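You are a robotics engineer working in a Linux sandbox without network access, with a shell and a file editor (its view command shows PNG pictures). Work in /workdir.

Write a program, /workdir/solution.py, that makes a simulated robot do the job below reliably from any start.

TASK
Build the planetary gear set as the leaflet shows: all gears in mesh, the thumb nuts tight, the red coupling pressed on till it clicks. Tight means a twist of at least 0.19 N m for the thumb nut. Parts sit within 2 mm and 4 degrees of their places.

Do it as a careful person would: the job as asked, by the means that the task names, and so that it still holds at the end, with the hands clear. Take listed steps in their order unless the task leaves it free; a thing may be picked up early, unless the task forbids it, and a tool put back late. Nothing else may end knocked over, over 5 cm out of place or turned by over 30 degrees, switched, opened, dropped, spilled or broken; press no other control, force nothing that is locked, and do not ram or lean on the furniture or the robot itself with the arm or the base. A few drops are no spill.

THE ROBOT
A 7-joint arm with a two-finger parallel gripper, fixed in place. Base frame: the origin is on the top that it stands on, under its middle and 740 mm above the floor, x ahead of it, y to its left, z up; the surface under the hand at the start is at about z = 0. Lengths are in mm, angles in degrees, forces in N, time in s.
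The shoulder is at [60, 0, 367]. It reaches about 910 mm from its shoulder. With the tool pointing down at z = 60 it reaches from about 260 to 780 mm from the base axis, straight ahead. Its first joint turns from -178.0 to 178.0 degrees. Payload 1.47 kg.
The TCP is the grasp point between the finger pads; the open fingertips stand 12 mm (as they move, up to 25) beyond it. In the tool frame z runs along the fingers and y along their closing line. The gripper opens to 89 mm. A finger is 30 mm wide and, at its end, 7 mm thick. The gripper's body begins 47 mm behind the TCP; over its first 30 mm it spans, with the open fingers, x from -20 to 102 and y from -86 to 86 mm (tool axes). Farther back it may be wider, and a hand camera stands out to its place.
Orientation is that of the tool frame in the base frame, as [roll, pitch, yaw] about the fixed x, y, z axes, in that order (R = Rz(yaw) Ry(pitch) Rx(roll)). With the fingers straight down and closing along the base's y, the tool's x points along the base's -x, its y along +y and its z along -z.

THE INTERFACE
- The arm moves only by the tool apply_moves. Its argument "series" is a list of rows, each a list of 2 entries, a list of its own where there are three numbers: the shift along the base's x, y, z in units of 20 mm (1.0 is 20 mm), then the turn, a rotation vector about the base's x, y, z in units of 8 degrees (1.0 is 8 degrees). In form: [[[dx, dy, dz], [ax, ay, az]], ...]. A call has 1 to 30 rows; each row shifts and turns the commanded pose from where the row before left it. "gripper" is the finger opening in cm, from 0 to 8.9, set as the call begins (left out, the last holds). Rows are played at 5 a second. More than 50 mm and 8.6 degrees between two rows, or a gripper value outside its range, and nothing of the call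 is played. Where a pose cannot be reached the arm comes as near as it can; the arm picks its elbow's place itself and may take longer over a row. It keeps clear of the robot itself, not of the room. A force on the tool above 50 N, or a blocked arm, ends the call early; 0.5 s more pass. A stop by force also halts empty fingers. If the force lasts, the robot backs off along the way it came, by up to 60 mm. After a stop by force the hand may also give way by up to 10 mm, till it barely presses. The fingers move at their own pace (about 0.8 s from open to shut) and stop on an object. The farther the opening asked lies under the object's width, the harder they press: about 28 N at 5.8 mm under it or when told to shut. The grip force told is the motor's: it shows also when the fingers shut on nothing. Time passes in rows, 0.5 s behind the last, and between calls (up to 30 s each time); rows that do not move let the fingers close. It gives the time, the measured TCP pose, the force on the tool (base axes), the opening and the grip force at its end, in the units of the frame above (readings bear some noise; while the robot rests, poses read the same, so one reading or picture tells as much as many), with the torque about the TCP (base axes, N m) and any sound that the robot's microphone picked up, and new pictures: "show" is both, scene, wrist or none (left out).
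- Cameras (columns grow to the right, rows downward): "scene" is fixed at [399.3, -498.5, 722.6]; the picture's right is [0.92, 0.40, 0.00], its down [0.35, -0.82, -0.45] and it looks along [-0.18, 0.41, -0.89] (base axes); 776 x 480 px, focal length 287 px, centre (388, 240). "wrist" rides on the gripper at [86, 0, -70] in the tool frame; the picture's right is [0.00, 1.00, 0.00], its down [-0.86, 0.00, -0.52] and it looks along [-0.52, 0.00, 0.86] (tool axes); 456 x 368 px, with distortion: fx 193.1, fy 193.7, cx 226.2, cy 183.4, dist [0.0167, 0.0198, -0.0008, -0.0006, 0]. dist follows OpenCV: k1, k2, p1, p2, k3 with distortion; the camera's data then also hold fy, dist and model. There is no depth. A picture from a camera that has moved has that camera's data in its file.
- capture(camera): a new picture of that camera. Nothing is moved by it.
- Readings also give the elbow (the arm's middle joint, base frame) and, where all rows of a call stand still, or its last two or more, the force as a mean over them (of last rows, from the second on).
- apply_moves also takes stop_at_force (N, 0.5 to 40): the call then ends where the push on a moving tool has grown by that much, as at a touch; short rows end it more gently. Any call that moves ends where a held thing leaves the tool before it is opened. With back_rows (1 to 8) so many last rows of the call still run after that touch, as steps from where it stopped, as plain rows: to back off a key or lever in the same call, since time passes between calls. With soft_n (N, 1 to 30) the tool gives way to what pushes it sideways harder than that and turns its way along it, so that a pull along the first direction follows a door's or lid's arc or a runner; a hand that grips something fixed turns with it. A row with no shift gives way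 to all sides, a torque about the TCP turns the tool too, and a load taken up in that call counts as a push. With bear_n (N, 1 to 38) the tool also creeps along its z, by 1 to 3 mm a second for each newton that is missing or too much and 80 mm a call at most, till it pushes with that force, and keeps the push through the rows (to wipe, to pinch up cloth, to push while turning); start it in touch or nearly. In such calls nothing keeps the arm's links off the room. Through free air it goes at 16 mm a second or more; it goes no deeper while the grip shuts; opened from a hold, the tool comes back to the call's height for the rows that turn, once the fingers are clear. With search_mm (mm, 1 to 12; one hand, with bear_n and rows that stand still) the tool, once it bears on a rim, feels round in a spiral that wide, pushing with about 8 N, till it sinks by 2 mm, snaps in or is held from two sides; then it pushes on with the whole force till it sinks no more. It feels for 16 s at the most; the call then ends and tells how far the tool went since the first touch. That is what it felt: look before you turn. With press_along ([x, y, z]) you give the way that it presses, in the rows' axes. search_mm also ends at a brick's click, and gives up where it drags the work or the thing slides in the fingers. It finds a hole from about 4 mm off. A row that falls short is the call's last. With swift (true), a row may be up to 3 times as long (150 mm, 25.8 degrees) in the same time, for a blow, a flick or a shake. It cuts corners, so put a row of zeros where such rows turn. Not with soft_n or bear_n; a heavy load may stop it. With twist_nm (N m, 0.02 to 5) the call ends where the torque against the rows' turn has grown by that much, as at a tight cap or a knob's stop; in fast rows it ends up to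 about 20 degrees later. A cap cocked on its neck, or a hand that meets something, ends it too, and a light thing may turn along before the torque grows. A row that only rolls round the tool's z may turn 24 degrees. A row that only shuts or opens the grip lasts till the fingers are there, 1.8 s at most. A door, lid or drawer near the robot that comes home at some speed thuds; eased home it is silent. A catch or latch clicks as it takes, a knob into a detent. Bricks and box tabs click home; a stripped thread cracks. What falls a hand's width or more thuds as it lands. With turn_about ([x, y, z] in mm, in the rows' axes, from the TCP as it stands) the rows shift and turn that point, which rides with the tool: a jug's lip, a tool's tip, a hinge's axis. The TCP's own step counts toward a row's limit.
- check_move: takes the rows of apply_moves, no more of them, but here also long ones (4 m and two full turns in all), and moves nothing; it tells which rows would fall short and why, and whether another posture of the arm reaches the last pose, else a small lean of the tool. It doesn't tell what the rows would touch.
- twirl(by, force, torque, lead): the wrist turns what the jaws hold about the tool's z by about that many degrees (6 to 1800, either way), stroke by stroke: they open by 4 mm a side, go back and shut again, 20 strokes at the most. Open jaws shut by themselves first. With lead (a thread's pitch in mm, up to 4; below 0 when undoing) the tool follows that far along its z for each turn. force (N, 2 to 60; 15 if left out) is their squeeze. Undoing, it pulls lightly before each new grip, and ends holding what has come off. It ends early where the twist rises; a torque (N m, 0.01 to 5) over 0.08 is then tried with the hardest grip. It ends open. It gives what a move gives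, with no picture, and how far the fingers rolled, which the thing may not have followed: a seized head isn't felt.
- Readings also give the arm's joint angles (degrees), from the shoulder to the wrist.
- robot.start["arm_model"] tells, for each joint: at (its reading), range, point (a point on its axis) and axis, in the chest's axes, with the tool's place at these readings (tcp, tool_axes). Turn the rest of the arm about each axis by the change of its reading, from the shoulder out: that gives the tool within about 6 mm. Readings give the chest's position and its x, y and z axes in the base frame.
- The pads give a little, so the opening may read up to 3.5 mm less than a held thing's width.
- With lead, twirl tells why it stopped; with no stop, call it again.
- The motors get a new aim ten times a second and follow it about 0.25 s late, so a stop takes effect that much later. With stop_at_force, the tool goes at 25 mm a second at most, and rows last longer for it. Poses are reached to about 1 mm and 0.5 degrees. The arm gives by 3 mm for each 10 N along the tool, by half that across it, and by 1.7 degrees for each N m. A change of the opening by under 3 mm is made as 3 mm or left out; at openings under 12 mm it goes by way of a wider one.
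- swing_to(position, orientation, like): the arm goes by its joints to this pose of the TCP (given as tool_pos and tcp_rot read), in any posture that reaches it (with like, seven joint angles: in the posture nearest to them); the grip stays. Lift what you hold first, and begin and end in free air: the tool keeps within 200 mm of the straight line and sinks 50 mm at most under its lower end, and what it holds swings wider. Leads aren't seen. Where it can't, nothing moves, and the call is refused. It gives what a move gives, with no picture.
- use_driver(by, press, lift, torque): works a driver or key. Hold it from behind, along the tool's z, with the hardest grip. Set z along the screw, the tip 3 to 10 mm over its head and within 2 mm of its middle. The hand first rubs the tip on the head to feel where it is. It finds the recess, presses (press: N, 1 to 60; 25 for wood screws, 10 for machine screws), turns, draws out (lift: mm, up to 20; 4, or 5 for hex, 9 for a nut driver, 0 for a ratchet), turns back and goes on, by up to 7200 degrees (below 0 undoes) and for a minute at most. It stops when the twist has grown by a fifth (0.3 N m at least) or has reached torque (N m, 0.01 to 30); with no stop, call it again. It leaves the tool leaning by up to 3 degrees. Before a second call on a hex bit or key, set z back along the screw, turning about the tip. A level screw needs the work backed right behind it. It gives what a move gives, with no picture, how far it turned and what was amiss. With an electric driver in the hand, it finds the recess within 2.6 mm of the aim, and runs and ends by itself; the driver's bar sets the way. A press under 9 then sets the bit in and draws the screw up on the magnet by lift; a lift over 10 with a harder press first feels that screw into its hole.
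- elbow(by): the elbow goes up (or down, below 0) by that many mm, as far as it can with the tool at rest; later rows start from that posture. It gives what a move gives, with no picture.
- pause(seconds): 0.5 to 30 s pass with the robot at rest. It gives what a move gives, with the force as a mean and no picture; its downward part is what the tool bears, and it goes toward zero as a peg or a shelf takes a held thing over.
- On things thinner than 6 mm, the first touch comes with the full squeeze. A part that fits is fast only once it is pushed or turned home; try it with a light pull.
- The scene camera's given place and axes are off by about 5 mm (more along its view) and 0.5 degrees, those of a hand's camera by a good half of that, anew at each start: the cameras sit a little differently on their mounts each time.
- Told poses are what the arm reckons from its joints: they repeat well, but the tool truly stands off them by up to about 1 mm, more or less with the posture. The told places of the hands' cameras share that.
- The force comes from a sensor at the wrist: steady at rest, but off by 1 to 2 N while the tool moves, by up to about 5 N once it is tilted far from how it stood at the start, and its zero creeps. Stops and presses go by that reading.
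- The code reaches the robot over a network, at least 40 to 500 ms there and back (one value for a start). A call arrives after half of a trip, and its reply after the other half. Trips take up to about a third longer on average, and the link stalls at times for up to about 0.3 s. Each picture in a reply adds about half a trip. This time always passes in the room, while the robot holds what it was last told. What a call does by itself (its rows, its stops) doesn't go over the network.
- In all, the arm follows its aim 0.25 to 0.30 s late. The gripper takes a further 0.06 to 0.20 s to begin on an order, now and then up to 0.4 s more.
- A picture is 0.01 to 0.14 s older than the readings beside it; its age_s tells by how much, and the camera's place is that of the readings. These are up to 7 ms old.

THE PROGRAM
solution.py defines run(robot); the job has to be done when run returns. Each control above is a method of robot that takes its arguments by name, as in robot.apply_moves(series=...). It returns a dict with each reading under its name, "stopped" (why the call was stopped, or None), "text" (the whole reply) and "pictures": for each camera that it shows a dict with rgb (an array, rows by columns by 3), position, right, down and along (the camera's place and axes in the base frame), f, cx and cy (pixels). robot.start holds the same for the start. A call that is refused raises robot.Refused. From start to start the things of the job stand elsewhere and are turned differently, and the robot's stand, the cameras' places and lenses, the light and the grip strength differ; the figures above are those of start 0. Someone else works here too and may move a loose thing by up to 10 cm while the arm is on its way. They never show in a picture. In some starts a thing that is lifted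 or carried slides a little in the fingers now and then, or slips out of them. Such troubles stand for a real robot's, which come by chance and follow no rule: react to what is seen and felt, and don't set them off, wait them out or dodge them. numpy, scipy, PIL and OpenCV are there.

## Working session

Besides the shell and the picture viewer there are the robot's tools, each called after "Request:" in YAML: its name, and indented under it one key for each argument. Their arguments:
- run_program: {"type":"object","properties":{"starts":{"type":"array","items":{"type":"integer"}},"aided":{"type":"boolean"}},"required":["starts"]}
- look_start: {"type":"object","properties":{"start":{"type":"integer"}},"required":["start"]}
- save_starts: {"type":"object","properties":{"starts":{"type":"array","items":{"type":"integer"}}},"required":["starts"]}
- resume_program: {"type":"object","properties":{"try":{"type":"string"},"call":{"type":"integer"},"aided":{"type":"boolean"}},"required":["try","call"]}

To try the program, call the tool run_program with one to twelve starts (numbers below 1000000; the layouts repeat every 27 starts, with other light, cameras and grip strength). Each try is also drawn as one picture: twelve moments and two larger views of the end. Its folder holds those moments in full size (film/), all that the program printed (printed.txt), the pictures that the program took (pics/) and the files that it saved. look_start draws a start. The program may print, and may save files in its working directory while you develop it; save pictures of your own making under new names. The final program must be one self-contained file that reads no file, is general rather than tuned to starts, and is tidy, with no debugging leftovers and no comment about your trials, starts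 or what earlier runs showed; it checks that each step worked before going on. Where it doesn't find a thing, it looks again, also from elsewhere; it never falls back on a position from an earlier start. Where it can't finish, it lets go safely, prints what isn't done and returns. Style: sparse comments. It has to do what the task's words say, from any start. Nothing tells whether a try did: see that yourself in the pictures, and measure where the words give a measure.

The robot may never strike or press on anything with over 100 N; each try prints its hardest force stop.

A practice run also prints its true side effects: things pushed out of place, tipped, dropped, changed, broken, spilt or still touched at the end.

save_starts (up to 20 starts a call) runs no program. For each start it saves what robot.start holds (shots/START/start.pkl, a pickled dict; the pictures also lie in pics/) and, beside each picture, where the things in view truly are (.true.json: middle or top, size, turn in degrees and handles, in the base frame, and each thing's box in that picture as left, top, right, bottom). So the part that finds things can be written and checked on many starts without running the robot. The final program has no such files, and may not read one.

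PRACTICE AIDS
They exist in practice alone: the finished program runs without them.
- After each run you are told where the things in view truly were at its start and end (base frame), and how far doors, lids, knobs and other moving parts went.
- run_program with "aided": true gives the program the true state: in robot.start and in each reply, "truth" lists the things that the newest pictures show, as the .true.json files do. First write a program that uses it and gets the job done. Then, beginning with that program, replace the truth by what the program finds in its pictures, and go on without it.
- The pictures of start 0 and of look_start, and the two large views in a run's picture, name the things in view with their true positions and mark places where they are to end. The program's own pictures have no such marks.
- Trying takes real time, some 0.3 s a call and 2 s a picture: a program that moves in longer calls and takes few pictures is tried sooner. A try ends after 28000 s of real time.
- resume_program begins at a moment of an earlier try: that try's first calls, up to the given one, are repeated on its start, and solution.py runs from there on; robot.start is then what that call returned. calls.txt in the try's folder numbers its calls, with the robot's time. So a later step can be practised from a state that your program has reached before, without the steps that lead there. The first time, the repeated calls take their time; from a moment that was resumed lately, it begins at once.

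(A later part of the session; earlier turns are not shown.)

```bash
cd /workdir; ls; wc -l src/*.py; ls runs | tail -30
```

```text
dev
pics
runs
shots
solution.py
src
src_v1
src_v2
src_v3
start0
  290 src/a_geom.py
  501 src/b_vision.py
  147 src/c_arm.py
  406 src/d_plan.py
  621 src/e_job.py
 1965 total
011_start18
012_start18
013_start11
013_start18
013_start20
013_start8
014_start11
014_start18
014_start20
014_start8
015_start10
015_start14
015_start20
015_start22
015_start23
015_start24
015_start4
015_start5
016_start11
016_start12
016_start13
016_start15
016_start17
016_start18
016_start19
016_start21
016_start26
016_start3
016_start6
016_start9
```

```bash
cd /workdir; cat src/a_geom.py
```

```text
"""Builds the planetary gear set in the leaflet's order. Units: mm, degrees, N."""
from dataclasses import dataclass, field
from functools import cached_property
from itertools import islice, product

import cv2
import numpy as np
from scipy.spatial.transform import Rotation

RANDOM = np.random.default_rng(0)
EYE3 = np.eye(3)
UP = EYE3[2]


class Trouble(Exception):
    """A step did not work out."""


class Slip(Trouble):
    """A part has left the fingers."""


# ---------------------------------------------------------------- geometry

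def turn(vector):
    return Rotation.from_rotvec(np.radians(vector)).as_matrix()


def turn_between(a, b):
    return np.degrees(Rotation.from_matrix(b @ a.T).as_rotvec())


def spin(angle):
    return turn([0, 0, angle])


def wrap(angle, period=360.0):
    return (angle + period / 2) % period - period / 2


def bearing(v):
    return float(np.degrees(np.arctan2(v[1], v[0])))


def polar(radius, angle, z=0.0):
    a = np.radians(angle)
    return np.stack(np.broadcast_arrays(radius * np.cos(a), radius * np.sin(a), z), -1)


def unit(v):
    return v / (np.linalg.norm(v, axis=-1, keepdims=True) + 1e-12)


def level_gap(a, b):
    return np.linalg.norm((np.asarray(a) - b)[..., :2], axis=-1)


def ramp(x, zero, one):
    return np.clip((x - zero) / (one - zero), 0, 1).astype(np.float32)


def grid(*axes):
    return np.stack(np.meshgrid(*axes, indexing="ij"), -1).reshape(-1, len(axes)).astype(float)


def disc(radius, step):
    ticks = np.arange(-(radius // step), radius // step + 1) * step
    points = grid(ticks, ticks, [0])
    return points[np.linalg.norm(points, axis=1) <= radius + 1e-6]


def tilting(axis):
    """The shortest turn from upright to an axis."""
    return spin(bearing(axis)) @ turn([0, np.degrees(np.arccos(np.clip(axis[2], -1, 1))), 0]) @ spin(-bearing(axis))


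def spread(rows, count):
    return rows[np.linspace(0, len(rows) - 1, count).astype(int)]


@dataclass
class Pose:
    p: np.ndarray
    R: np.ndarray = field(default_factory=lambda: EYE3)

    def __call__(self, points):
        return np.asarray(points, float) @ self.R.T + self.p

    def __matmul__(self, other):
        return Pose(self(other.p), self.R @ other.R)

    def inverse(self):
        return Pose(-self.p @ self.R, self.R.T)

    def moved(self, shift=0.0, rotation=(0, 0, 0)):
        return Pose(self.p + shift, turn(rotation) @ self.R)

    @property
    def axis(self):
        return self.R[:, 2]

    @property
    def yaw(self):
        return bearing(self.R[:, 1]) - 90

    @property
    def lean(self):
        return float(np.degrees(np.arccos(np.clip(self.R[2, 2], -1, 1))))


# ---------------------------------------------------------------- the parts

STEEL, DARK, GOLD, BRONZE, RED, BLUE, BENCH = range(7)
FLOOR_Z, SEAT_Z, POST_Z, STUD_Z = 14.0, 21.5, 47.0, 65.0
PIN_SPOTS = polar(33.75, np.array([90.0, 210.0, 330.0]))
POST_SPOTS = polar(36.0, np.array([30.0, 150.0, 270.0]))
TEETH = {"ring": 42, "planet": 15, "sun": 12}


def circle(radius, z, at=(0, 0, 0)):
    """Edge samples: rows of point and tangent."""
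    angles = np.linspace(0, 360, int(np.clip(radius * 3, 20, 72)), endpoint=False)
    return np.hstack([polar(radius, angles, z) + at, polar(1.0, angles + 90)])


def flanks(count, z, profile):
    """Edge samples on tooth flanks; the profile lists radius and half width."""
    profile = np.array(profile, float)
    one = np.c_[(profile[1:] + profile[:-1]) / 2, np.full(len(profile) - 1, z),
                unit(np.diff(profile, axis=0)), np.zeros(len(profile) - 1)]
    tooth = np.vstack([one, one * [1, -1, 1, 1, -1, 1]]).reshape(-1, 3)
    return np.vstack([(tooth @ spin(360 * k / count).T).reshape(-1, 6) for k in range(count)])


def rectangle(x, y, z, corner):
    """Edge samples on a rectangle, from its half sizes."""
    sides = [np.array([[a, along, z, 0, 1, 0] for along in np.linspace(corner - b, b - corner, b // 5)])
             for a, b in ((x, y), (y, x)) * 2]
    return np.vstack([(side.reshape(-1, 3) @ spin(90 * k).T).reshape(-1, 6) for k, side in enumerate(sides)])


class Shape:
    """Upright cylinders (x, y, radius, bottom, top, bore, colour, smooth), sharp edges,
    edges that show only from below, and other shapes that stand in front."""

    def __init__(self, solids, edges, under=(), screens=()):
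        self.solids = np.array(solids, float).reshape(-1, 8)
        self.edges, self.under, self.screens = np.vstack(edges), under, screens
        self.radius = float((np.hypot(*self.solids[:, :2].T) + self.solids[:, 2]).max())
        self.height = float(self.solids[:, 4].max())

    def plus(self, other, pose):
        solids = other.solids.copy()
        solids[:, :2] = pose(solids[:, :3] * [1, 1, 0])[:, :2]
        solids[:, 3:5] += pose.p[2]
        edges = np.hstack([pose(other.edges[:, :3]), other.edges[:, 3:] @ pose.R.T])
        return Shape(np.vstack([self.solids, solids]), [self.edges, edges])

    def behind(self, other, pose):
        """This shape, partly hidden by another whose own edges do not count."""
        return Shape(self.solids, [self.edges], self.under, [*self.screens, (other, pose)])

    def cast(self, eye, rays):
        """First hit of each ray: how far along it, which solid, and the normal there."""
        x, y, radius, bottom, top, bore = self.solids.T[:6, :, None]
        ox, oy = eye[0] - x, eye[1] - y
        dx, dy, dz = rays.T
        dz = np.where(abs(dz) < 1e-9, 1e-9, dz)
        a, b = dx * dx + dy * dy + 1e-12, ox * dx + oy * dy

        def crossing(r):
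            square_root = np.sqrt(np.maximum(b * b - a * (ox * ox + oy * oy - r * r), 0))
            return (-b - square_root) / a, (-b + square_root) / a

        (near, far), (bore_near, bore_far) = crossing(radius), crossing(bore)
        low, high = (bottom - eye[2]) / dz, (top - eye[2]) / dz
        cap = np.minimum(low, high)
        enter, leave = np.maximum(near, cap), np.minimum(far, np.maximum(low, high))
        inside = (bore_near < enter) & (enter < bore_far)
        enter = np.where(inside, bore_far, enter)
        enter = np.where(enter < leave, enter, np.inf)
        which, each = enter.argmin(0), np.arange(len(rays))
        depth = enter[which, each]
        t = np.where(np.isfinite(depth), depth, 0)
        normal = unit(np.c_[ox[which, 0] + t * dx, oy[which, 0] + t * dy, 0 * t])
        on_cap = depth == cap[which, each]
        normal[on_cap] = -np.sign(dz[on_cap, None]) * UP
        normal[inside[which, each]] = 0
        return depth, which, normal

    def outline(self, eye):
        """The edges and flank contours that an eye (in the shape's frame) sees."""
        rows = [self.edges] + [edges for edges in self.under if eye[2] < edges[0, 2]]
        for x, y, radius, bottom, top, _, _, smooth in self.solids:
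            away = eye[:2] - (x, y)
            if smooth and np.hypot(*away) > 1.5 * radius:
                half = np.degrees(np.arccos(radius / np.hypot(*away)))
                steep = np.hypot(*away) / np.linalg.norm([*away, eye[2] - top])
                heights = np.linspace(bottom, top, int((top - bottom) * steep / 1.5) + 2)[1:-1]
                for side in (-half, half):
                    points = polar(radius, bearing(away) + side, heights) + (x, y, 0)
                    rows.append(np.hstack([points, np.tile(UP, (len(points), 1))]))
        rows = np.vstack(rows)
        rays = rows[:, :3] - eye
        depths = [self.cast(eye, rays)[0]]
        depths += [other.cast(pose.inverse()(eye), rays @ pose.R)[0] for other, pose in self.screens]
        return rows[np.min(depths, 0) > 1 - 0.8 / np.linalg.norm(rays, axis=1)]

    @cached_property
    def skin(self):
        """Points spread over the surface."""
        points = [self.edges[:, :3]]
        for x, y, radius, bottom, top, bore in self.solids[:, :6]:
            inner = bore if bore > 20 else 0
            rounds = [(radius, z) for z in np.linspace(bottom, top, int((top - bottom) / 4) + 2)]
            rounds += [(r, z) for r in np.arange(inner, radius, 6) for z in (bottom, top)]
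            points += [polar(r, np.linspace(0, 360, int(np.clip(r * 3, 1, 90)), endpoint=False), z) + (x, y, 0)
                       for r, z in rounds]
        return np.vstack(points)


def turned(steps, bore=0.0, edges=(), under=()):
    """A round part from its steps (radius, bottom, top, colour, smooth)."""
    rims = [circle(r, z) for r, bottom, top, _, smooth in steps if smooth for z in (bottom, top)]
    return Shape([(0, 0, r, bottom, top, bore, colour, smooth)
                  for r, bottom, top, colour, smooth in steps], rims + list(edges), under)


PLANET_TOOTH = [(16.2, 1.9), (18.6, 1.6), (21, 0.5)]
SUN_TOOTH = [(12.4, 1.9), (14.8, 1.7), (17.2, 0.5)]
SHAPES = {
    "ring": turned([(64.8, 0, 14, DARK, 1)], 55.5, [flanks(42, 14, [(51, 3.0), (55, 0.9)])]),
    "bush": turned([(8.9, 0, 7.5, BRONZE, 1), (12, 7.5, 14.4, BRONZE, 1)], 6, [circle(4.6, 13.5)], [circle(4.6, 0)]),
    "pin": turned([(4.6, 0, 9, STEEL, 0), (10, 9, 16.2, STEEL, 1), (6, 16.2, 48, STEEL, 1),
                   (4.4, 48, 50, STEEL, 0)], 0, [circle(4.2, 50)]),
    "planet": turned([(17.5, 0, 14, STEEL, 0), (11, 14, 24.6, STEEL, 1)], 7,
                     [circle(6, 23.8), flanks(15, 14, PLANET_TOOTH)], [circle(6, 0), flanks(15, 0, PLANET_TOOTH)]),
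    "sun": turned([(4.5, 0, 10, STEEL, 0), (14.5, 10, 24, DARK, 0), (6, 24, 67.5, STEEL, 1),
                   (4.6, 67.5, 69, STEEL, 0)], 0, [flanks(12, 24, SUN_TOOTH)], [flanks(12, 10, SUN_TOOTH)]),
    "cover": turned([(45.6, 0, 6, BLUE, 1), (15, 6, 17.6, BLUE, 1)], 7,
                    [circle(6.1, 16.8)] + [circle(6.4, 6, at) for at in PIN_SPOTS]
                    + [circle(3.5, 6, at) for at in POST_SPOTS]),
    "nut": turned([(7, 0, 13, GOLD, 1), (12.4, 13, 23.4, GOLD, 1)], 4, [circle(2.6, 22.5)], [circle(2.8, 0)]),
    "coupling": turned([(14, 0, 19.6, RED, 1), (11, 19.6, 25.5, RED, 0)]),
    "carrier": Shape(
        [(0, 0, 72, 0, FLOOR_Z, 0, DARK, 0), (0, 0, 70, FLOOR_Z, SEAT_Z, 57, DARK, 0),
         (0, 0, 70, SEAT_Z, 25.5, 66.5, DARK, 0)]
        + [(*at[:2], 7.9, FLOOR_Z, POST_Z, 0, DARK, 1) for at in POST_SPOTS]
        + [(*at[:2], 3, POST_Z, STUD_Z, 0, STEEL, 0) for at in POST_SPOTS],
        [rectangle(72, 72, FLOOR_Z, 14), circle(9.05, FLOOR_Z), circle(57, SEAT_Z)]
        + [circle(4.87, FLOOR_Z, at) for at in PIN_SPOTS]
        + [circle(7.7, POST_Z, at) for at in POST_SPOTS]),
    "rack": Shape([(x, 0, 19.5, 0, 14, 0, STEEL, 0) for x in range(-75, 76, 15)], [rectangle(95, 20, 14, 1)]),
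}
COUNTS = {"ring": 1, "bush": 1, "pin": 3, "planet": 3, "sun": 1, "cover": 1, "nut": 3, "coupling": 1}
# The turn after which a part looks the same.
PERIODS = {"ring": 360 / 42, "planet": 24.0, "sun": 30.0, "cover": 120.0, "carrier": 360.0}
# How a part can rest on the bench: the lean of its axis and the height of its foot's middle.
RESTS = {"ring": [(0, 0)], "cover": [(0, 0)], "bush": [(0, 0), (180, 15), (90, 12), (70, 8.5)],
         "pin": [(0, 0), (97, 11.5)], "planet": [(0, 0), (180, 25), (90, 21)],
         "sun": [(0, 0), (0, 5), (104, 22.3)], "nut": [(0, 0), (180, 24), (90, 12.5), (68, 6.5)],
         "coupling": [(0, 0), (180, 26), (90, 14)]}


@dataclass(eq=False)
class Thing:
    kind: str
    pose: Pose
    score: float = 0.0
    stray: bool = False

    @property
    def shape(self):
        return SHAPES[self.kind]

    @property
    def middle(self):
        return self.pose([0, 0, min(self.shape.height / 2, 25)])

    @property
    def upright(self):
        return self.pose.lean < 30

    @property
    def lying(self):
        return 30 <= self.pose.lean < 160

    @property
    def skin(self):
        return self.pose(self.shape.skin)
```

```bash
cd /workdir; cat src/b_vision.py
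```

```text
# ---------------------------------------------------------------- vision

def tip_reach(opening):
    """How far the fingertips stand beyond the TCP."""
    return float(np.sqrt(55.0 ** 2 - (opening / 2 - 9) ** 2) - 30)


def finger_boxes(opening, pad=0.0):
    """Corners of the fingers and their knuckles, in the tool frame."""
    y, z = opening / 2, tip_reach(opening)
    boxes = []
    for side in (-1, 1):
        for slices in ([(15, y, y + 7, z), (16, y, y + 13, z - 42)],
                       [(16, y, y + 20, z - 40), (20, y, y + 25, z - 52), (20, y + 10, 88, -50)]):
            boxes.append(np.array([[sx * (half + pad), side * edge, height + pad]
                                   for half, inner, outer, height in slices for sx in (-1, 1)
                                   for edge in (inner - pad, outer + pad)]))
    return boxes


class View:
    """A picture with its camera; tool and opening are given for the hand's camera."""

    def __init__(self, picture, mount=None, tool=None, opening=None):
        self.rgb = np.asarray(picture["rgb"])
        u, _, vt = np.linalg.svd(np.array([picture[k] for k in ("right", "down", "along")], float).T)
        self.told = Pose(np.array(picture["position"], float), u @ vt)
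        self.focal = np.array([picture["f"], picture.get("fy", picture["f"])])
        self.centre = np.array([picture["cx"], picture["cy"]])
        self.dist = np.array(picture.get("dist", np.zeros(5)), float)
        self.tool, self.opening = tool, opening
        self.remount(np.zeros(6) if mount is None else mount)

    def remount(self, mount):
        self.camera = self.told @ Pose(mount[:3], turn(mount[3:]))
        self.eye = self.camera.p

    def pixel(self, points):
        q = (points - self.eye) @ self.camera.R
        depth = np.maximum(q[..., 2], 1e-3)
        x, y = np.clip(q[..., 0] / depth, -3, 3), np.clip(q[..., 1] / depth, -3, 3)
        k1, k2, p1, p2, k3 = self.dist
        r = x * x + y * y
        gain = 1 + r * (k1 + r * (k2 + r * k3))
        bent = np.stack([x * gain + 2 * p1 * x * y + p2 * (r + 2 * x * x),
                         y * gain + 2 * p2 * x * y + p1 * (r + 2 * y * y)], -1)
        return bent * self.focal + self.centre

    @staticmethod
    def sample(image, pixels):
        flat = pixels.reshape(-1, 2).astype(np.float32)
        padded = np.vstack([flat, np.zeros((1024 - len(flat) % 1024, 2), np.float32)])
        out = cv2.remap(image, padded.reshape(-1, 1024, 2), None, cv2.INTER_LINEAR)
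        return out.reshape(len(padded), -1)[:len(flat)].reshape(pixels.shape[:-1] + image.shape[2:])

    @cached_property
    def clear(self):
        """1 where the hand is not in the picture."""
        mask = np.zeros(self.rgb.shape[:2], np.uint8)
        mask[3:-3, 3:-3] = 1
        if self.tool is not None:
            body = grid([21], [-60, 0, 60], [-47, -62])
            for box in finger_boxes(self.opening, 0.8) + [body]:
                hull = cv2.convexHull(self.pixel(self.tool(box)).round().astype(np.int32))
                cv2.fillConvexPoly(mask, hull, 0)
            mask[int(self.pixel(self.tool([20, 0, -47]))[1]) - 10:] = 0
        return mask.astype(np.float32)

    @cached_property
    def tones(self):
        return cv2.GaussianBlur(np.sqrt(self.rgb.astype(np.float32) / 255), (0, 0), 0.6)

    @cached_property
    def colours(self):
        """How much each pixel looks like each material, judged against the bench's own colour."""
        r, g, b = cv2.split(cv2.GaussianBlur(self.rgb.astype(np.float32), (0, 0), 0.7) + 4)
        light, red, warm = np.log((r + g + b) / 3), np.log(r / g), np.log((r + g) / 2 / b)
        lit = (light > np.log(55)) & (self.clear > 0)
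        # The bench is the warmest of the picture's large even areas.
        counts, bins = np.histogram(warm[lit & (abs(red - 0.08) < 0.15)], 80, (-0.15, 0.65))
        counts = np.convolve(counts, np.ones(7), "same")
        peaks = [k for k in range(80) if counts[k] == counts[max(k - 5, 0):k + 6].max()
                 and counts[k] >= 0.2 * counts.max()]
        bench = lit & (abs(warm - bins[peaks[-1]]) < 0.06)
        if bench.sum() < 200:
            return np.zeros((7,) + light.shape, np.float32)
        weight = bench.astype(np.float32)

        def beside(image):
            blur = lambda a: cv2.blur(cv2.blur(a, (31, 31)), (31, 31))
            return image - (blur(image * weight) + 0.02 * np.median(image[bench])) / (blur(weight) + 0.02)

        light, red, warm = beside(light), beside(red), beside(warm)
        blue = ramp(warm, -0.5, -0.75)
        vivid = ramp(warm, 0.12, 0.3)
        is_red = ramp(red, 0.55, 0.8)
        orange = ramp(red / np.maximum(warm, 0.1), 0.27, 0.42)
        dull = (1 - blue) * (1 - is_red) * (1 - vivid)
        grey = np.maximum(ramp(warm, -0.05, -0.13), ramp(light, -0.7, -1.0))
        glare = ramp(light, 0.25, 0.45)
        return np.stack([
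            dull * np.maximum(grey, glare), dull * grey * ramp(light, -0.05, -0.35),
            np.maximum(vivid * (1 - orange) * (1 - is_red), 0.7 * glare),
            np.maximum(vivid * orange * (1 - is_red), 0.7 * glare), is_red, blue,
            dull * (1 - np.maximum(grey, glare))]) * self.clear

    def hide(self, points):
        """Leaves a convex thing out of the picture."""
        local = self.camera.inverse()(points)
        points = points[np.hypot(*local[:, :2].T) < 1.8 * local[:, 2]]
        if len(points):
            colours = self.colours
            cv2.fillConvexPoly(self.clear, cv2.convexHull(self.pixel(points).round().astype(np.int32)), 0)
            colours *= self.clear

    def edges(self, shape, pose):
        """The shape's visible edge points, with their pixels and normals in the picture."""
        rows = shape.outline(pose.inverse()(self.eye))
        points = pose(rows[:, :3])
        pixels = self.pixel(points)
        along = unit(self.pixel(points + 0.1 * rows[:, 3:] @ pose.R.T) - pixels)
        seen = self.sample(self.clear, pixels) > 0.99
        return points[seen], pixels[seen], along[seen][:, ::-1] * (1, -1)

    def sharpness(self, pixels, normals):
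        """Contrast across an edge less the contrast along it, from 0 to 1."""
        step = lambda d: np.linalg.norm(
            self.sample(self.tones, pixels + d) - self.sample(self.tones, pixels - d), axis=-1)
        contrast = np.maximum(step(0.8 * normals) - step(0.8 * normals[..., ::-1] * (1, -1)), 0)
        return contrast / (contrast + 0.05)

    def snap(self, pixels, normals, span):
        """Offsets along the normals to the nearest strong edges, and how far to trust them."""
        steps = np.arange(-span - 0.75, span + 0.76, 0.25)
        tones = self.sample(self.tones, pixels[:, None] + steps[:, None] * normals[:, None])
        slope, steps = np.linalg.norm(tones[:, 4:] - tones[:, :-4], axis=2), steps[2:-2]
        before, middle, after = slope[:, :-2], slope[:, 1:-1], slope[:, 2:]
        peaks = middle * ((middle >= before) & (middle > after))
        best = (peaks * np.exp(-0.7 * (steps[1:-1] / span) ** 2)).argmax(1)
        a, b, c, peak = (m[np.arange(len(best)), best] for m in (before, middle, after, peaks))
        fine = np.clip((a - c) / np.minimum(a - 2 * b + c, -1e-9) / 8, -0.25, 0.25)
        return steps[1:-1][best] + fine, peak ** 2 / (peak ** 2 + 0.04 ** 2)


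def edge_scores(views, shape, pose, shifts=np.zeros((1, 3)), least=25):
    total, count = np.zeros(len(shifts)), 0
    for view in views:
        points, _, normals = view.edges(shape, pose)
        pixels = view.pixel(points + shifts[:, None])
        total += (view.sharpness(pixels, normals) * view.sample(view.clear, pixels)).sum(1)
        count += len(points)
    return total / max(count, least)


def edge_search(views, shape, poses, shifts):
    scores = np.array([edge_scores(views, shape, pose, shifts) for pose in poses])
    i, j = np.unravel_index(scores.argmax(), scores.shape)
    return poses[i].moved(shifts[j])


def robust_step(slopes, offsets, trust, span, prior):
    """One weighted Gauss-Newton step for unknowns that are scaled to unit uncertainty."""
    step = np.zeros(len(prior))
    for _ in range(4):
        weight = trust / (1 + ((offsets - slopes @ step) / (span / 3)) ** 2)
        step = np.linalg.solve((slopes.T * weight) @ slopes + np.eye(len(prior)),
                               (slopes.T * weight) @ offsets - prior)
    return step


def edge_fit(views, shape, pose, freedom, spans=(3, 2, 1.5, 1.5), pivot=(0, 0, 0)):
    """Draws a shape onto its edges. Freedom lists the likely shifts and turns, in rows of six."""
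    freedom = np.array(freedom, float)
    lift = Pose(np.array(pivot, float))
    total = np.zeros(len(freedom))
    for span in spans:
        slopes, offsets, trust = [], [], []
        for view in views:
            points, pixels, normals = view.edges(shape, pose)
            arms = points - pose(lift.p)
            slopes.append(np.array([
                ((view.pixel(points + 0.01 * (f[:3] + np.cross(np.radians(f[3:]), arms))) - pixels)
                 * normals).sum(1) * 100 for f in freedom]).T)
            offset, weight = view.snap(pixels, normals, span)
            offsets.append(offset)
            trust.append(weight)
        step = robust_step(np.vstack(slopes), np.hstack(offsets), np.hstack(trust), span, total)
        total += step
        change = step @ freedom
        pose = (pose @ lift).moved(change[:3], change[3:]) @ lift.inverse()
    return pose


def freedom(x=0.0, y=0.0, z=0.0, roll=0.0, pitch=0.0, yaw=0.0, axes=EYE3):
    rows = np.diag([x, y, z, roll, pitch, yaw])
    return (rows[rows.any(1)].reshape(-1, 3) @ axes.T).reshape(-1, 6)


def fit_mount(views, pose):
    """Finds how the hand's camera really sits, from pictures of the bare carrier."""
    shape = SHAPES["carrier"]
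    scale = np.array([3, 3, 3, 0.4, 0.4, 0.4, 20, 20, 20])
    placed = lambda v: pose.moved([v[6], v[7], 0], [0, 0, v[8]])
    total = np.zeros(9)
    for span in (30, 4, 3, 2, 1.5, 1.5):
        slopes, offsets, trust = [], [], []
        for view in views:
            view.remount((total * scale)[:6])
            points, pixels, normals = view.edges(shape, placed(total * scale))
            points = placed(total * scale).inverse()(points)
            if total.any():
                offset, weight = view.snap(pixels, normals, span)
            else:
                alone = edge_search([view], shape, [pose], disc(18, 1.5))
                alone = edge_fit([view], shape, alone, freedom(3, 3, 3, yaw=3))
                offset, weight = ((view.pixel(alone(points)) - pixels) * normals).sum(1), np.ones(len(points))
            columns = []
            for nudged in (total + 0.01 * np.eye(9)) * scale:
                view.remount(nudged[:6])
                columns.append(((view.pixel(placed(nudged)(points)) - pixels) * normals).sum(1) * 100)
            slopes.append(np.array(columns).T)
            offsets.append(offset)
            trust.append(weight)
        total += robust_step(np.vstack(slopes), np.hstack(offsets), np.hstack(trust), span, total)
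    for view in views:
        view.remount((total * scale)[:6])
    return edge_scores(views, shape, placed(total * scale))[0], (total * scale)[:6], placed(total * scale)


def colour_scores(views, shape, pose, shifts):
    """How well each solid shows its colour, and how little of it there is all around."""
    centre = pose([0, 0, shape.height / 2])
    half = np.hypot(shape.radius, shape.height / 2) + 9
    ticks = np.linspace(-half, half, 45)
    band = np.ones((2 * int(round(2.5 / (ticks[1] - ticks[0]))) + 1,) * 2, np.uint8)
    band = band if band.size > 1 else np.ones((3, 3), np.uint8)
    local = pose.inverse()
    total, weights = np.zeros(len(shifts)), np.zeros(len(shifts))
    for view in views:
        distance = np.linalg.norm(centre - view.eye)
        sight = (centre - view.eye) / distance
        if sight[2] > -0.4 or view.sample(view.clear, view.pixel(centre)) < 0.5:
            continue
        right = unit(np.cross(sight, [0.01, 0.02, 1]))
        points = centre + grid(ticks, ticks) @ np.array([right, np.cross(sight, right)])
        depth, which, normal = shape.cast(local(view.eye), (points - view.eye) @ pose.R)
        hit = np.isfinite(depth)
        grown = cv2.dilate(hit.reshape(45, 45).astype(np.uint8), band)
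        around = (cv2.dilate(grown, band) > grown).ravel()
        colour = shape.solids[which, 6].astype(int)
        rise = (normal @ pose.R.T)[:, 2]
        # Steep steel faces mirror the bench.
        solid = hit & normal.any(1) & ((rise > 0.5) | (colour != STEEL))
        if not solid.any():
            continue
        slide = (view.pixel(centre + shifts) - view.pixel(centre))[:, None]

        def share(image, chosen):
            pixels = view.pixel(points[chosen]) + slide
            seen = view.sample(view.clear, pixels).sum(1)
            return view.sample(image, pixels).sum(1) / np.maximum(seen, 1), seen / chosen.sum()

        inside, area = 0.0, 0.0
        for k in np.unique(which[solid]):
            chosen = solid & (which == k)
            value, seen = share(view.colours[int(shape.solids[k, 6])], chosen)
            inside, area = inside + value * seen * chosen.sum() ** 0.5, area + seen * chosen.sum() ** 0.5
        outside, seen = share(view.colours[np.bincount(colour[solid]).argmax()], around)
        weight = seen ** 3 / distance ** 2
        total += weight * (inside / np.maximum(area, 1e-6) - outside * (1 + (20 < pose.lean < 160)))
        weights += weight
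    return total / (weights + 0.15 / 300 ** 2)


def bench_share(views, points, colour=BENCH):
    """In what share of the views that show them the points have this colour behind them."""
    shown, seen = np.zeros(len(points)), np.zeros(len(points))
    for view in views:
        pixels = view.pixel(points)
        weight = (np.maximum(view.eye[2] - points[:, 2], 0) / np.linalg.norm(view.eye - points, axis=1)) ** 3
        shown += weight * view.sample(view.colours[colour], pixels)
        seen += weight * view.sample(view.clear, pixels)
    return shown / (seen + 1e-3), seen


def best_fit(views, kind, spot, lean, foot):
    """The place and heading near a spot at which a part's colours fit best."""
    shape, shifts = SHAPES[kind], disc(21 if lean % 180 else 9, 3)
    poses = [Pose(UP * foot, spin(heading) @ turn([0, lean, 0]))
             for heading in (np.arange(0, 360, 20) if lean % 180 else [0])]
    poses = [pose.moved((spot - Thing(kind, pose).middle) * (1, 1, 0)) for pose in poses]
    scores = np.array([colour_scores(views, shape, pose, shifts) for pose in poses])
    i, j = np.unravel_index(scores.argmax(), scores.shape)
    pose, shifts = poses[i].moved(shifts[j]), disc(3, 1)
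    scores = colour_scores(views, shape, pose, shifts)
    return Thing(kind, pose.moved(shifts[scores.argmax()]), float(scores.max()))


def plan_peaks(views, colour, z, radius, centre, half, bore):
    """Spots where a disc of this colour at this height stands out from its surroundings."""
    step = 3.0 if radius < 30 else 5.0
    ticks = np.arange(-half, half, step)
    points = grid(ticks + centre[0], ticks + centre[1], [z])
    share, _ = bench_share(views, points, colour)
    reach = np.arange(-((radius + 16) // step), (radius + 16) // step + 1) * step
    r = np.hypot(*np.meshgrid(reach, reach))
    inner = (r <= radius) & (r >= bore)
    outer = ((r > radius + 6) & (r < radius + 16)) | (r < bore - 6)
    response = cv2.filter2D(share.reshape(len(ticks), -1), -1, inner / inner.sum() - outer / outer.sum())
    peaks = np.flatnonzero((response == cv2.dilate(response, np.ones((9, 9), np.uint8))) & (response > 0.12))
    return points[peaks[np.argsort(-response.ravel()[peaks])]] * (1, 1, 0)


def detect(views, kind, centre, plausible):
    """Rated candidates for a kind of part on the bench, in each way that it can rest."""
    solids = SHAPES[kind].solids
    _, _, radius, _, top, bore, colour, _ = solids[solids[:, 2].argmax()]
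    spots = [spot for spot in plan_peaks(views, int(colour), top, radius, centre, 520, bore * (bore > 20))
             if plausible(spot, radius)][:8 + 4 * COUNTS[kind]]
    found = []
    for lean, foot in RESTS[kind]:
        fits = [best_fit(nearest(views, spot), kind, spot, lean, foot) for spot in spots]
        fits = sorted((fit for fit in fits if fit.score > 0.3), key=lambda fit: -fit.score)
        found += [appraise(nearest(views, fit.middle), fit, 2.5) for fit in fits[:COUNTS[kind] + 3]]
    return found


def nearest(views, point):
    showing = [view for view in views if view.sample(view.clear, view.pixel(point)) > 0.5]
    return sorted(showing, key=lambda view: np.linalg.norm(view.eye - point))[:4]


def spun(pose, angles):
    return [pose @ Pose(np.zeros(3), spin(angle)) for angle in angles]


def appraise(views, thing, reach):
    """Draws a resting part onto its edges and rates it by both its edges and its colours."""
    if not views:
        return Thing(thing.kind, thing.pose)
    shape, period, middle = thing.shape, PERIODS.get(thing.kind), thing.middle
    poses = spun(thing.pose, np.arange(0, period, min(period / 8, 4)) if period else [0])
    if thing.lying:
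        poses = [Pose(middle, spin(a)) @ pose.moved(-middle) for pose in poses[::2] for a in (-10, -5, 0, 5, 10)]
    pose = edge_search(views, shape, poses, disc(reach, max(reach / 6, 0.75)))
    pose = edge_fit(views, shape, pose, freedom(1.5, 1.5, yaw=3 if thing.lying or period else 0),
                    (2, 1.5, 1.5), thing.pose.inverse()(middle))
    score = edge_scores(views, shape, pose) + colour_scores(views, shape, pose, np.zeros((1, 3)))
    return Thing(thing.kind, pose, float(score[0]))


def holds(view, held):
    """Two guesses at a held part's pose in the tool frame: near the last one, and slid or swivelled."""
    tool, shape, pose = view.tool, held.shape, view.tool @ held.pose
    axes = spin(bearing(tool.R[:, 1]) + 90)
    pivot = held.pose.inverse()([0, 0, 18])
    shifts = lambda along, z: grid(np.arange(-along, along + 0.5), [-1, 0, 1], z) @ axes.T

    def swivelled(poses, angles, axis):
        centre = pose(pivot)
        return [Pose(centre, turn(tool.R[:, axis] * angle)) @ each.moved(-centre) for each in poses for angle in angles]

    if held.kind == "ring":
        # The pads settle between its teeth, and its far side droops.
        free = freedom(1, 0.5, 0.4, 1.5, 1.5, 1, axes)
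        drooping = swivelled(spun(pose, np.arange(-4.2, 4.3, 1.05)), (-3, -1.5, 0, 1.5, 3), 0)
        pose = edge_search([view], shape, drooping, shifts(4, [0]))
    else:
        pivot = UP * np.clip(pivot[2], 0, shape.height)
        free = freedom(0.7, 0.6, 0.5, 0.5, 1.5, 2 * (held.kind in PERIODS), axes)
        free = free if pose.lean < 20 else free[:5]
    slid = edge_search([view], shape, swivelled([pose], range(-24, 25, 4), 1), shifts(1, np.arange(-14, 2)))
    return [tool.inverse() @ edge_fit([view], shape, start, free * (1, 1, gain, 1, 1, 1), pivot=pivot)
            for start, gain in ((pose, 1), (slid, 3))]


# How many guesses are kept, how much the edges are blurred and how far the guesses are then varied.
HUNT_ROUNDS = [(4000, 2.5, 2.5), (2000, 2.5, 2), (1000, 2, 1.6), (600, 1.6, 1.3), (300, 1.3, 1), (150, 1, 0.7), (100, 1, 0)]


def strange_edges(view, known):
    """The edges that the known things do not explain, as vectors of twice their normal's angle."""
    gx, gy = (cv2.Sobel(view.tones, -1, k, 1 - k) / 8 for k in (1, 0))
    doubled = np.dstack([(gx * gx - gy * gy).sum(2), (2 * gx * gy).sum(2)])
    weight = cv2.erode(view.clear, np.ones((3, 3)))
    for thing in known:
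        _, pixels, normals = view.edges(among(thing, known), thing.pose)
        ends = pixels[:, None] + normals[:, None, ::-1] * [[2.5, -2.5], [-2.5, 2.5]]
        cv2.polylines(weight, (16 * ends).round().astype(np.int32), False, 0.3, 2, shift=4)
    return doubled * (weight / (np.linalg.norm(doubled, axis=2) + 0.025 ** 2))[..., None]


def among(thing, known):
    """A thing's shape, partly hidden by its neighbours."""
    shape = thing.shape
    for other in known:
        if other is not thing and level_gap(other.middle, thing.middle) < 130:
            shape = shape.behind(other.shape, thing.pose.inverse() @ other.pose)
    return shape


class Hunt:
    """Finds a part that has come to rest anyhow near a spot, by sifting and varying random poses."""

    def __init__(self, views, kind, spot, known):
        self.views, self.kind, self.spot = views, kind, spot * (1, 1, 0)
        self.known = [thing for thing in known if level_gap(thing.middle, spot) < 260]
        self.edges = [strange_edges(view, self.known) for view in views]
        shape = SHAPES[kind]
        self.middle = UP * shape.height / 2
        self.core = spread(shape.skin, 41) - self.middle
        colour = int(shape.solids[shape.solids[:, 2].argmax(), 6])
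        self.colours = [view.colours[colour] if colour > DARK else view.clear - view.colours[BENCH] for view in views]
        eyes = self.middle + polar(180, np.arange(0, 181, 10))[:, [1, 2, 0]]
        self.outlines = np.array([spread(shape.outline(eye), 41) for eye in eyes]) - [*self.middle, 0, 0, 0]
        eye, ticks = self.spot + UP * 1e4, np.arange(-200, 200, 2.0)
        rays = grid(ticks, ticks, [-1e4])
        depths = [thing.shape.cast(thing.pose.inverse()(eye), rays @ thing.pose.R)[0] for thing in self.known]
        relief = 1e4 * (1 - np.min(depths + [np.ones(len(rays))], 0)).reshape(len(ticks), -1)
        self.relief = cv2.erode(relief.astype(np.float32), np.ones((3, 3)))

    @staticmethod
    def frames(axes, toward):
        across = unit(toward - (toward * axes).sum(1, keepdims=True) * axes)
        return np.stack([across, np.cross(axes, across), axes], 1)

    def sunk(self, middles, axes):
        """How deep these poses lie in the bench or the known things."""
        points = self.core @ self.frames(axes, UP) + middles[:, None]
        return (View.sample(self.relief, (points - self.spot)[..., 1::-1] / 2 + 100) - points[..., 2]).max(1)

    def rate(self, middles, axes, fields):
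        scores = np.zeros(len(middles))
        for view, doubled, colour in zip(self.views, fields, self.colours):
            toward = unit(view.eye - middles)
            frames = self.frames(axes, toward)
            angles = np.degrees(np.arccos(np.clip((toward * axes).sum(1), -1, 1)))
            rows = self.outlines[np.rint(angles / 10).astype(int)]
            points = rows[..., :3] @ frames + middles[:, None]
            pixels = view.pixel(points)
            x, y = np.moveaxis(view.pixel(points + 0.1 * rows[..., 3:] @ frames) - pixels, -1, 0)
            a, b = np.moveaxis(view.sample(doubled, pixels), -1, 0)
            scores += ((a * (y * y - x * x) - 2 * b * x * y) / (x * x + y * y + 1e-9)).mean(1)
            scores += 0.3 * view.sample(colour, view.pixel(self.core[::4] @ frames + middles[:, None])).mean(1)
        sunk = self.sunk(middles, axes)
        return scores / len(self.views) - 0.15 * (ramp(sunk, 2, 8) + ramp(sunk, -16, -26))

    def guesses(self):
        count = 160000
        middles = self.spot + polar(110 * RANDOM.random(count) ** 0.75, 360 * RANDOM.random(count))
        axes = unit(RANDOM.normal(size=(count, 3)) + 1.5 * UP * (self.kind in ("ring", "cover")))
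        middles[:, 2] += self.sunk(middles, axes) + np.maximum(RANDOM.uniform(-20, 15, count), 0)
        middles, axes = middles[:, None], axes[:, None]
        for keep, blur, step in HUNT_ROUNDS:
            fields = [cv2.GaussianBlur(edges, (0, 0), blur) * (1 + blur ** 2) ** 0.5 for edges in self.edges]
            fields = [each / np.maximum(np.linalg.norm(each, axis=2, keepdims=True), 1) for each in fields]
            chunks = zip(*(np.array_split(each.reshape(-1, 3), 40) for each in (middles, axes)))
            scores = np.hstack([self.rate(*chunk, fields) for chunk in chunks]).reshape(len(middles), -1)
            best = np.argsort(-scores.max(1))[:keep]
            middles, axes = (each[best, scores[best].argmax(1), None] for each in (middles, axes))
            noise = step * RANDOM.normal(size=(2, keep, min(24000 // keep, 60), 3))
            noise[:, :, :2] = 0
            middles, axes = middles + noise[0], unit(axes + noise[1] / np.linalg.norm(self.core, axis=1).max())
            axes[:, 1::6] *= -1
        return middles[:, 0], axes[:, 0]

    def refine(self, middle, axis):
        pose = Pose(middle, tilting(axis)) @ Pose(-self.middle)
        shape, period = among(Thing(self.kind, pose), self.known), PERIODS.get(self.kind)
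        turns = np.arange(0, period, min(period / 8, 4)) if period else [0]
        pose = edge_search(self.views, shape, spun(pose, turns), grid(*[(-1, 0, 1)] * 3))
        pose = edge_fit(self.views, shape, pose, freedom(1, 1, 1, 3, 3, 2 * bool(period), pose.R),
                        (2, 1.5, 1.5), self.middle)
        thing = Thing(self.kind, pose, stray=True)
        whole = sum(len(view.edges(thing.shape, pose)[0]) for view in self.views)
        thing.score = float(edge_scores(self.views, among(thing, self.known), pose, least=25 + 0.6 * whole)[0])
        return thing

    def best(self):
        distinct = []
        for middle, axis in zip(*self.guesses()):
            if all(np.linalg.norm(middle - other) > 4 or axis @ way < 0.94 for other, way in distinct):
                distinct.append((middle, axis))
        return max((self.refine(*guess) for guess in distinct[:10]), key=lambda thing: thing.score)


def carrier_spot(view):
    """The likeliest place of a large dark thing with bench around it, and its rating."""
    ticks, reach = np.arange(-800, 800, 8.0), np.arange(-128, 129, 8.0)
    points, r = grid(ticks, ticks, [10]), np.hypot(*np.meshgrid(reach, reach))
    pixels = view.pixel(points)

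    def share(colour, zone, least):
        mean = lambda image: cv2.filter2D(view.sample(image, pixels).reshape(len(ticks), -1), -1, zone / zone.sum())
        return (mean(view.colours[colour]) / np.maximum(mean(view.clear), least)).ravel()

    scores = share(DARK, r < 68, 0.7) * share(BENCH, (r > 100) & (r < 128), 0.6)
    scores *= abs(np.hypot(*points[:, :2].T) - 540) < 240
    return float(scores.max()), points[scores.argmax()] * (1, 1, 0)
```

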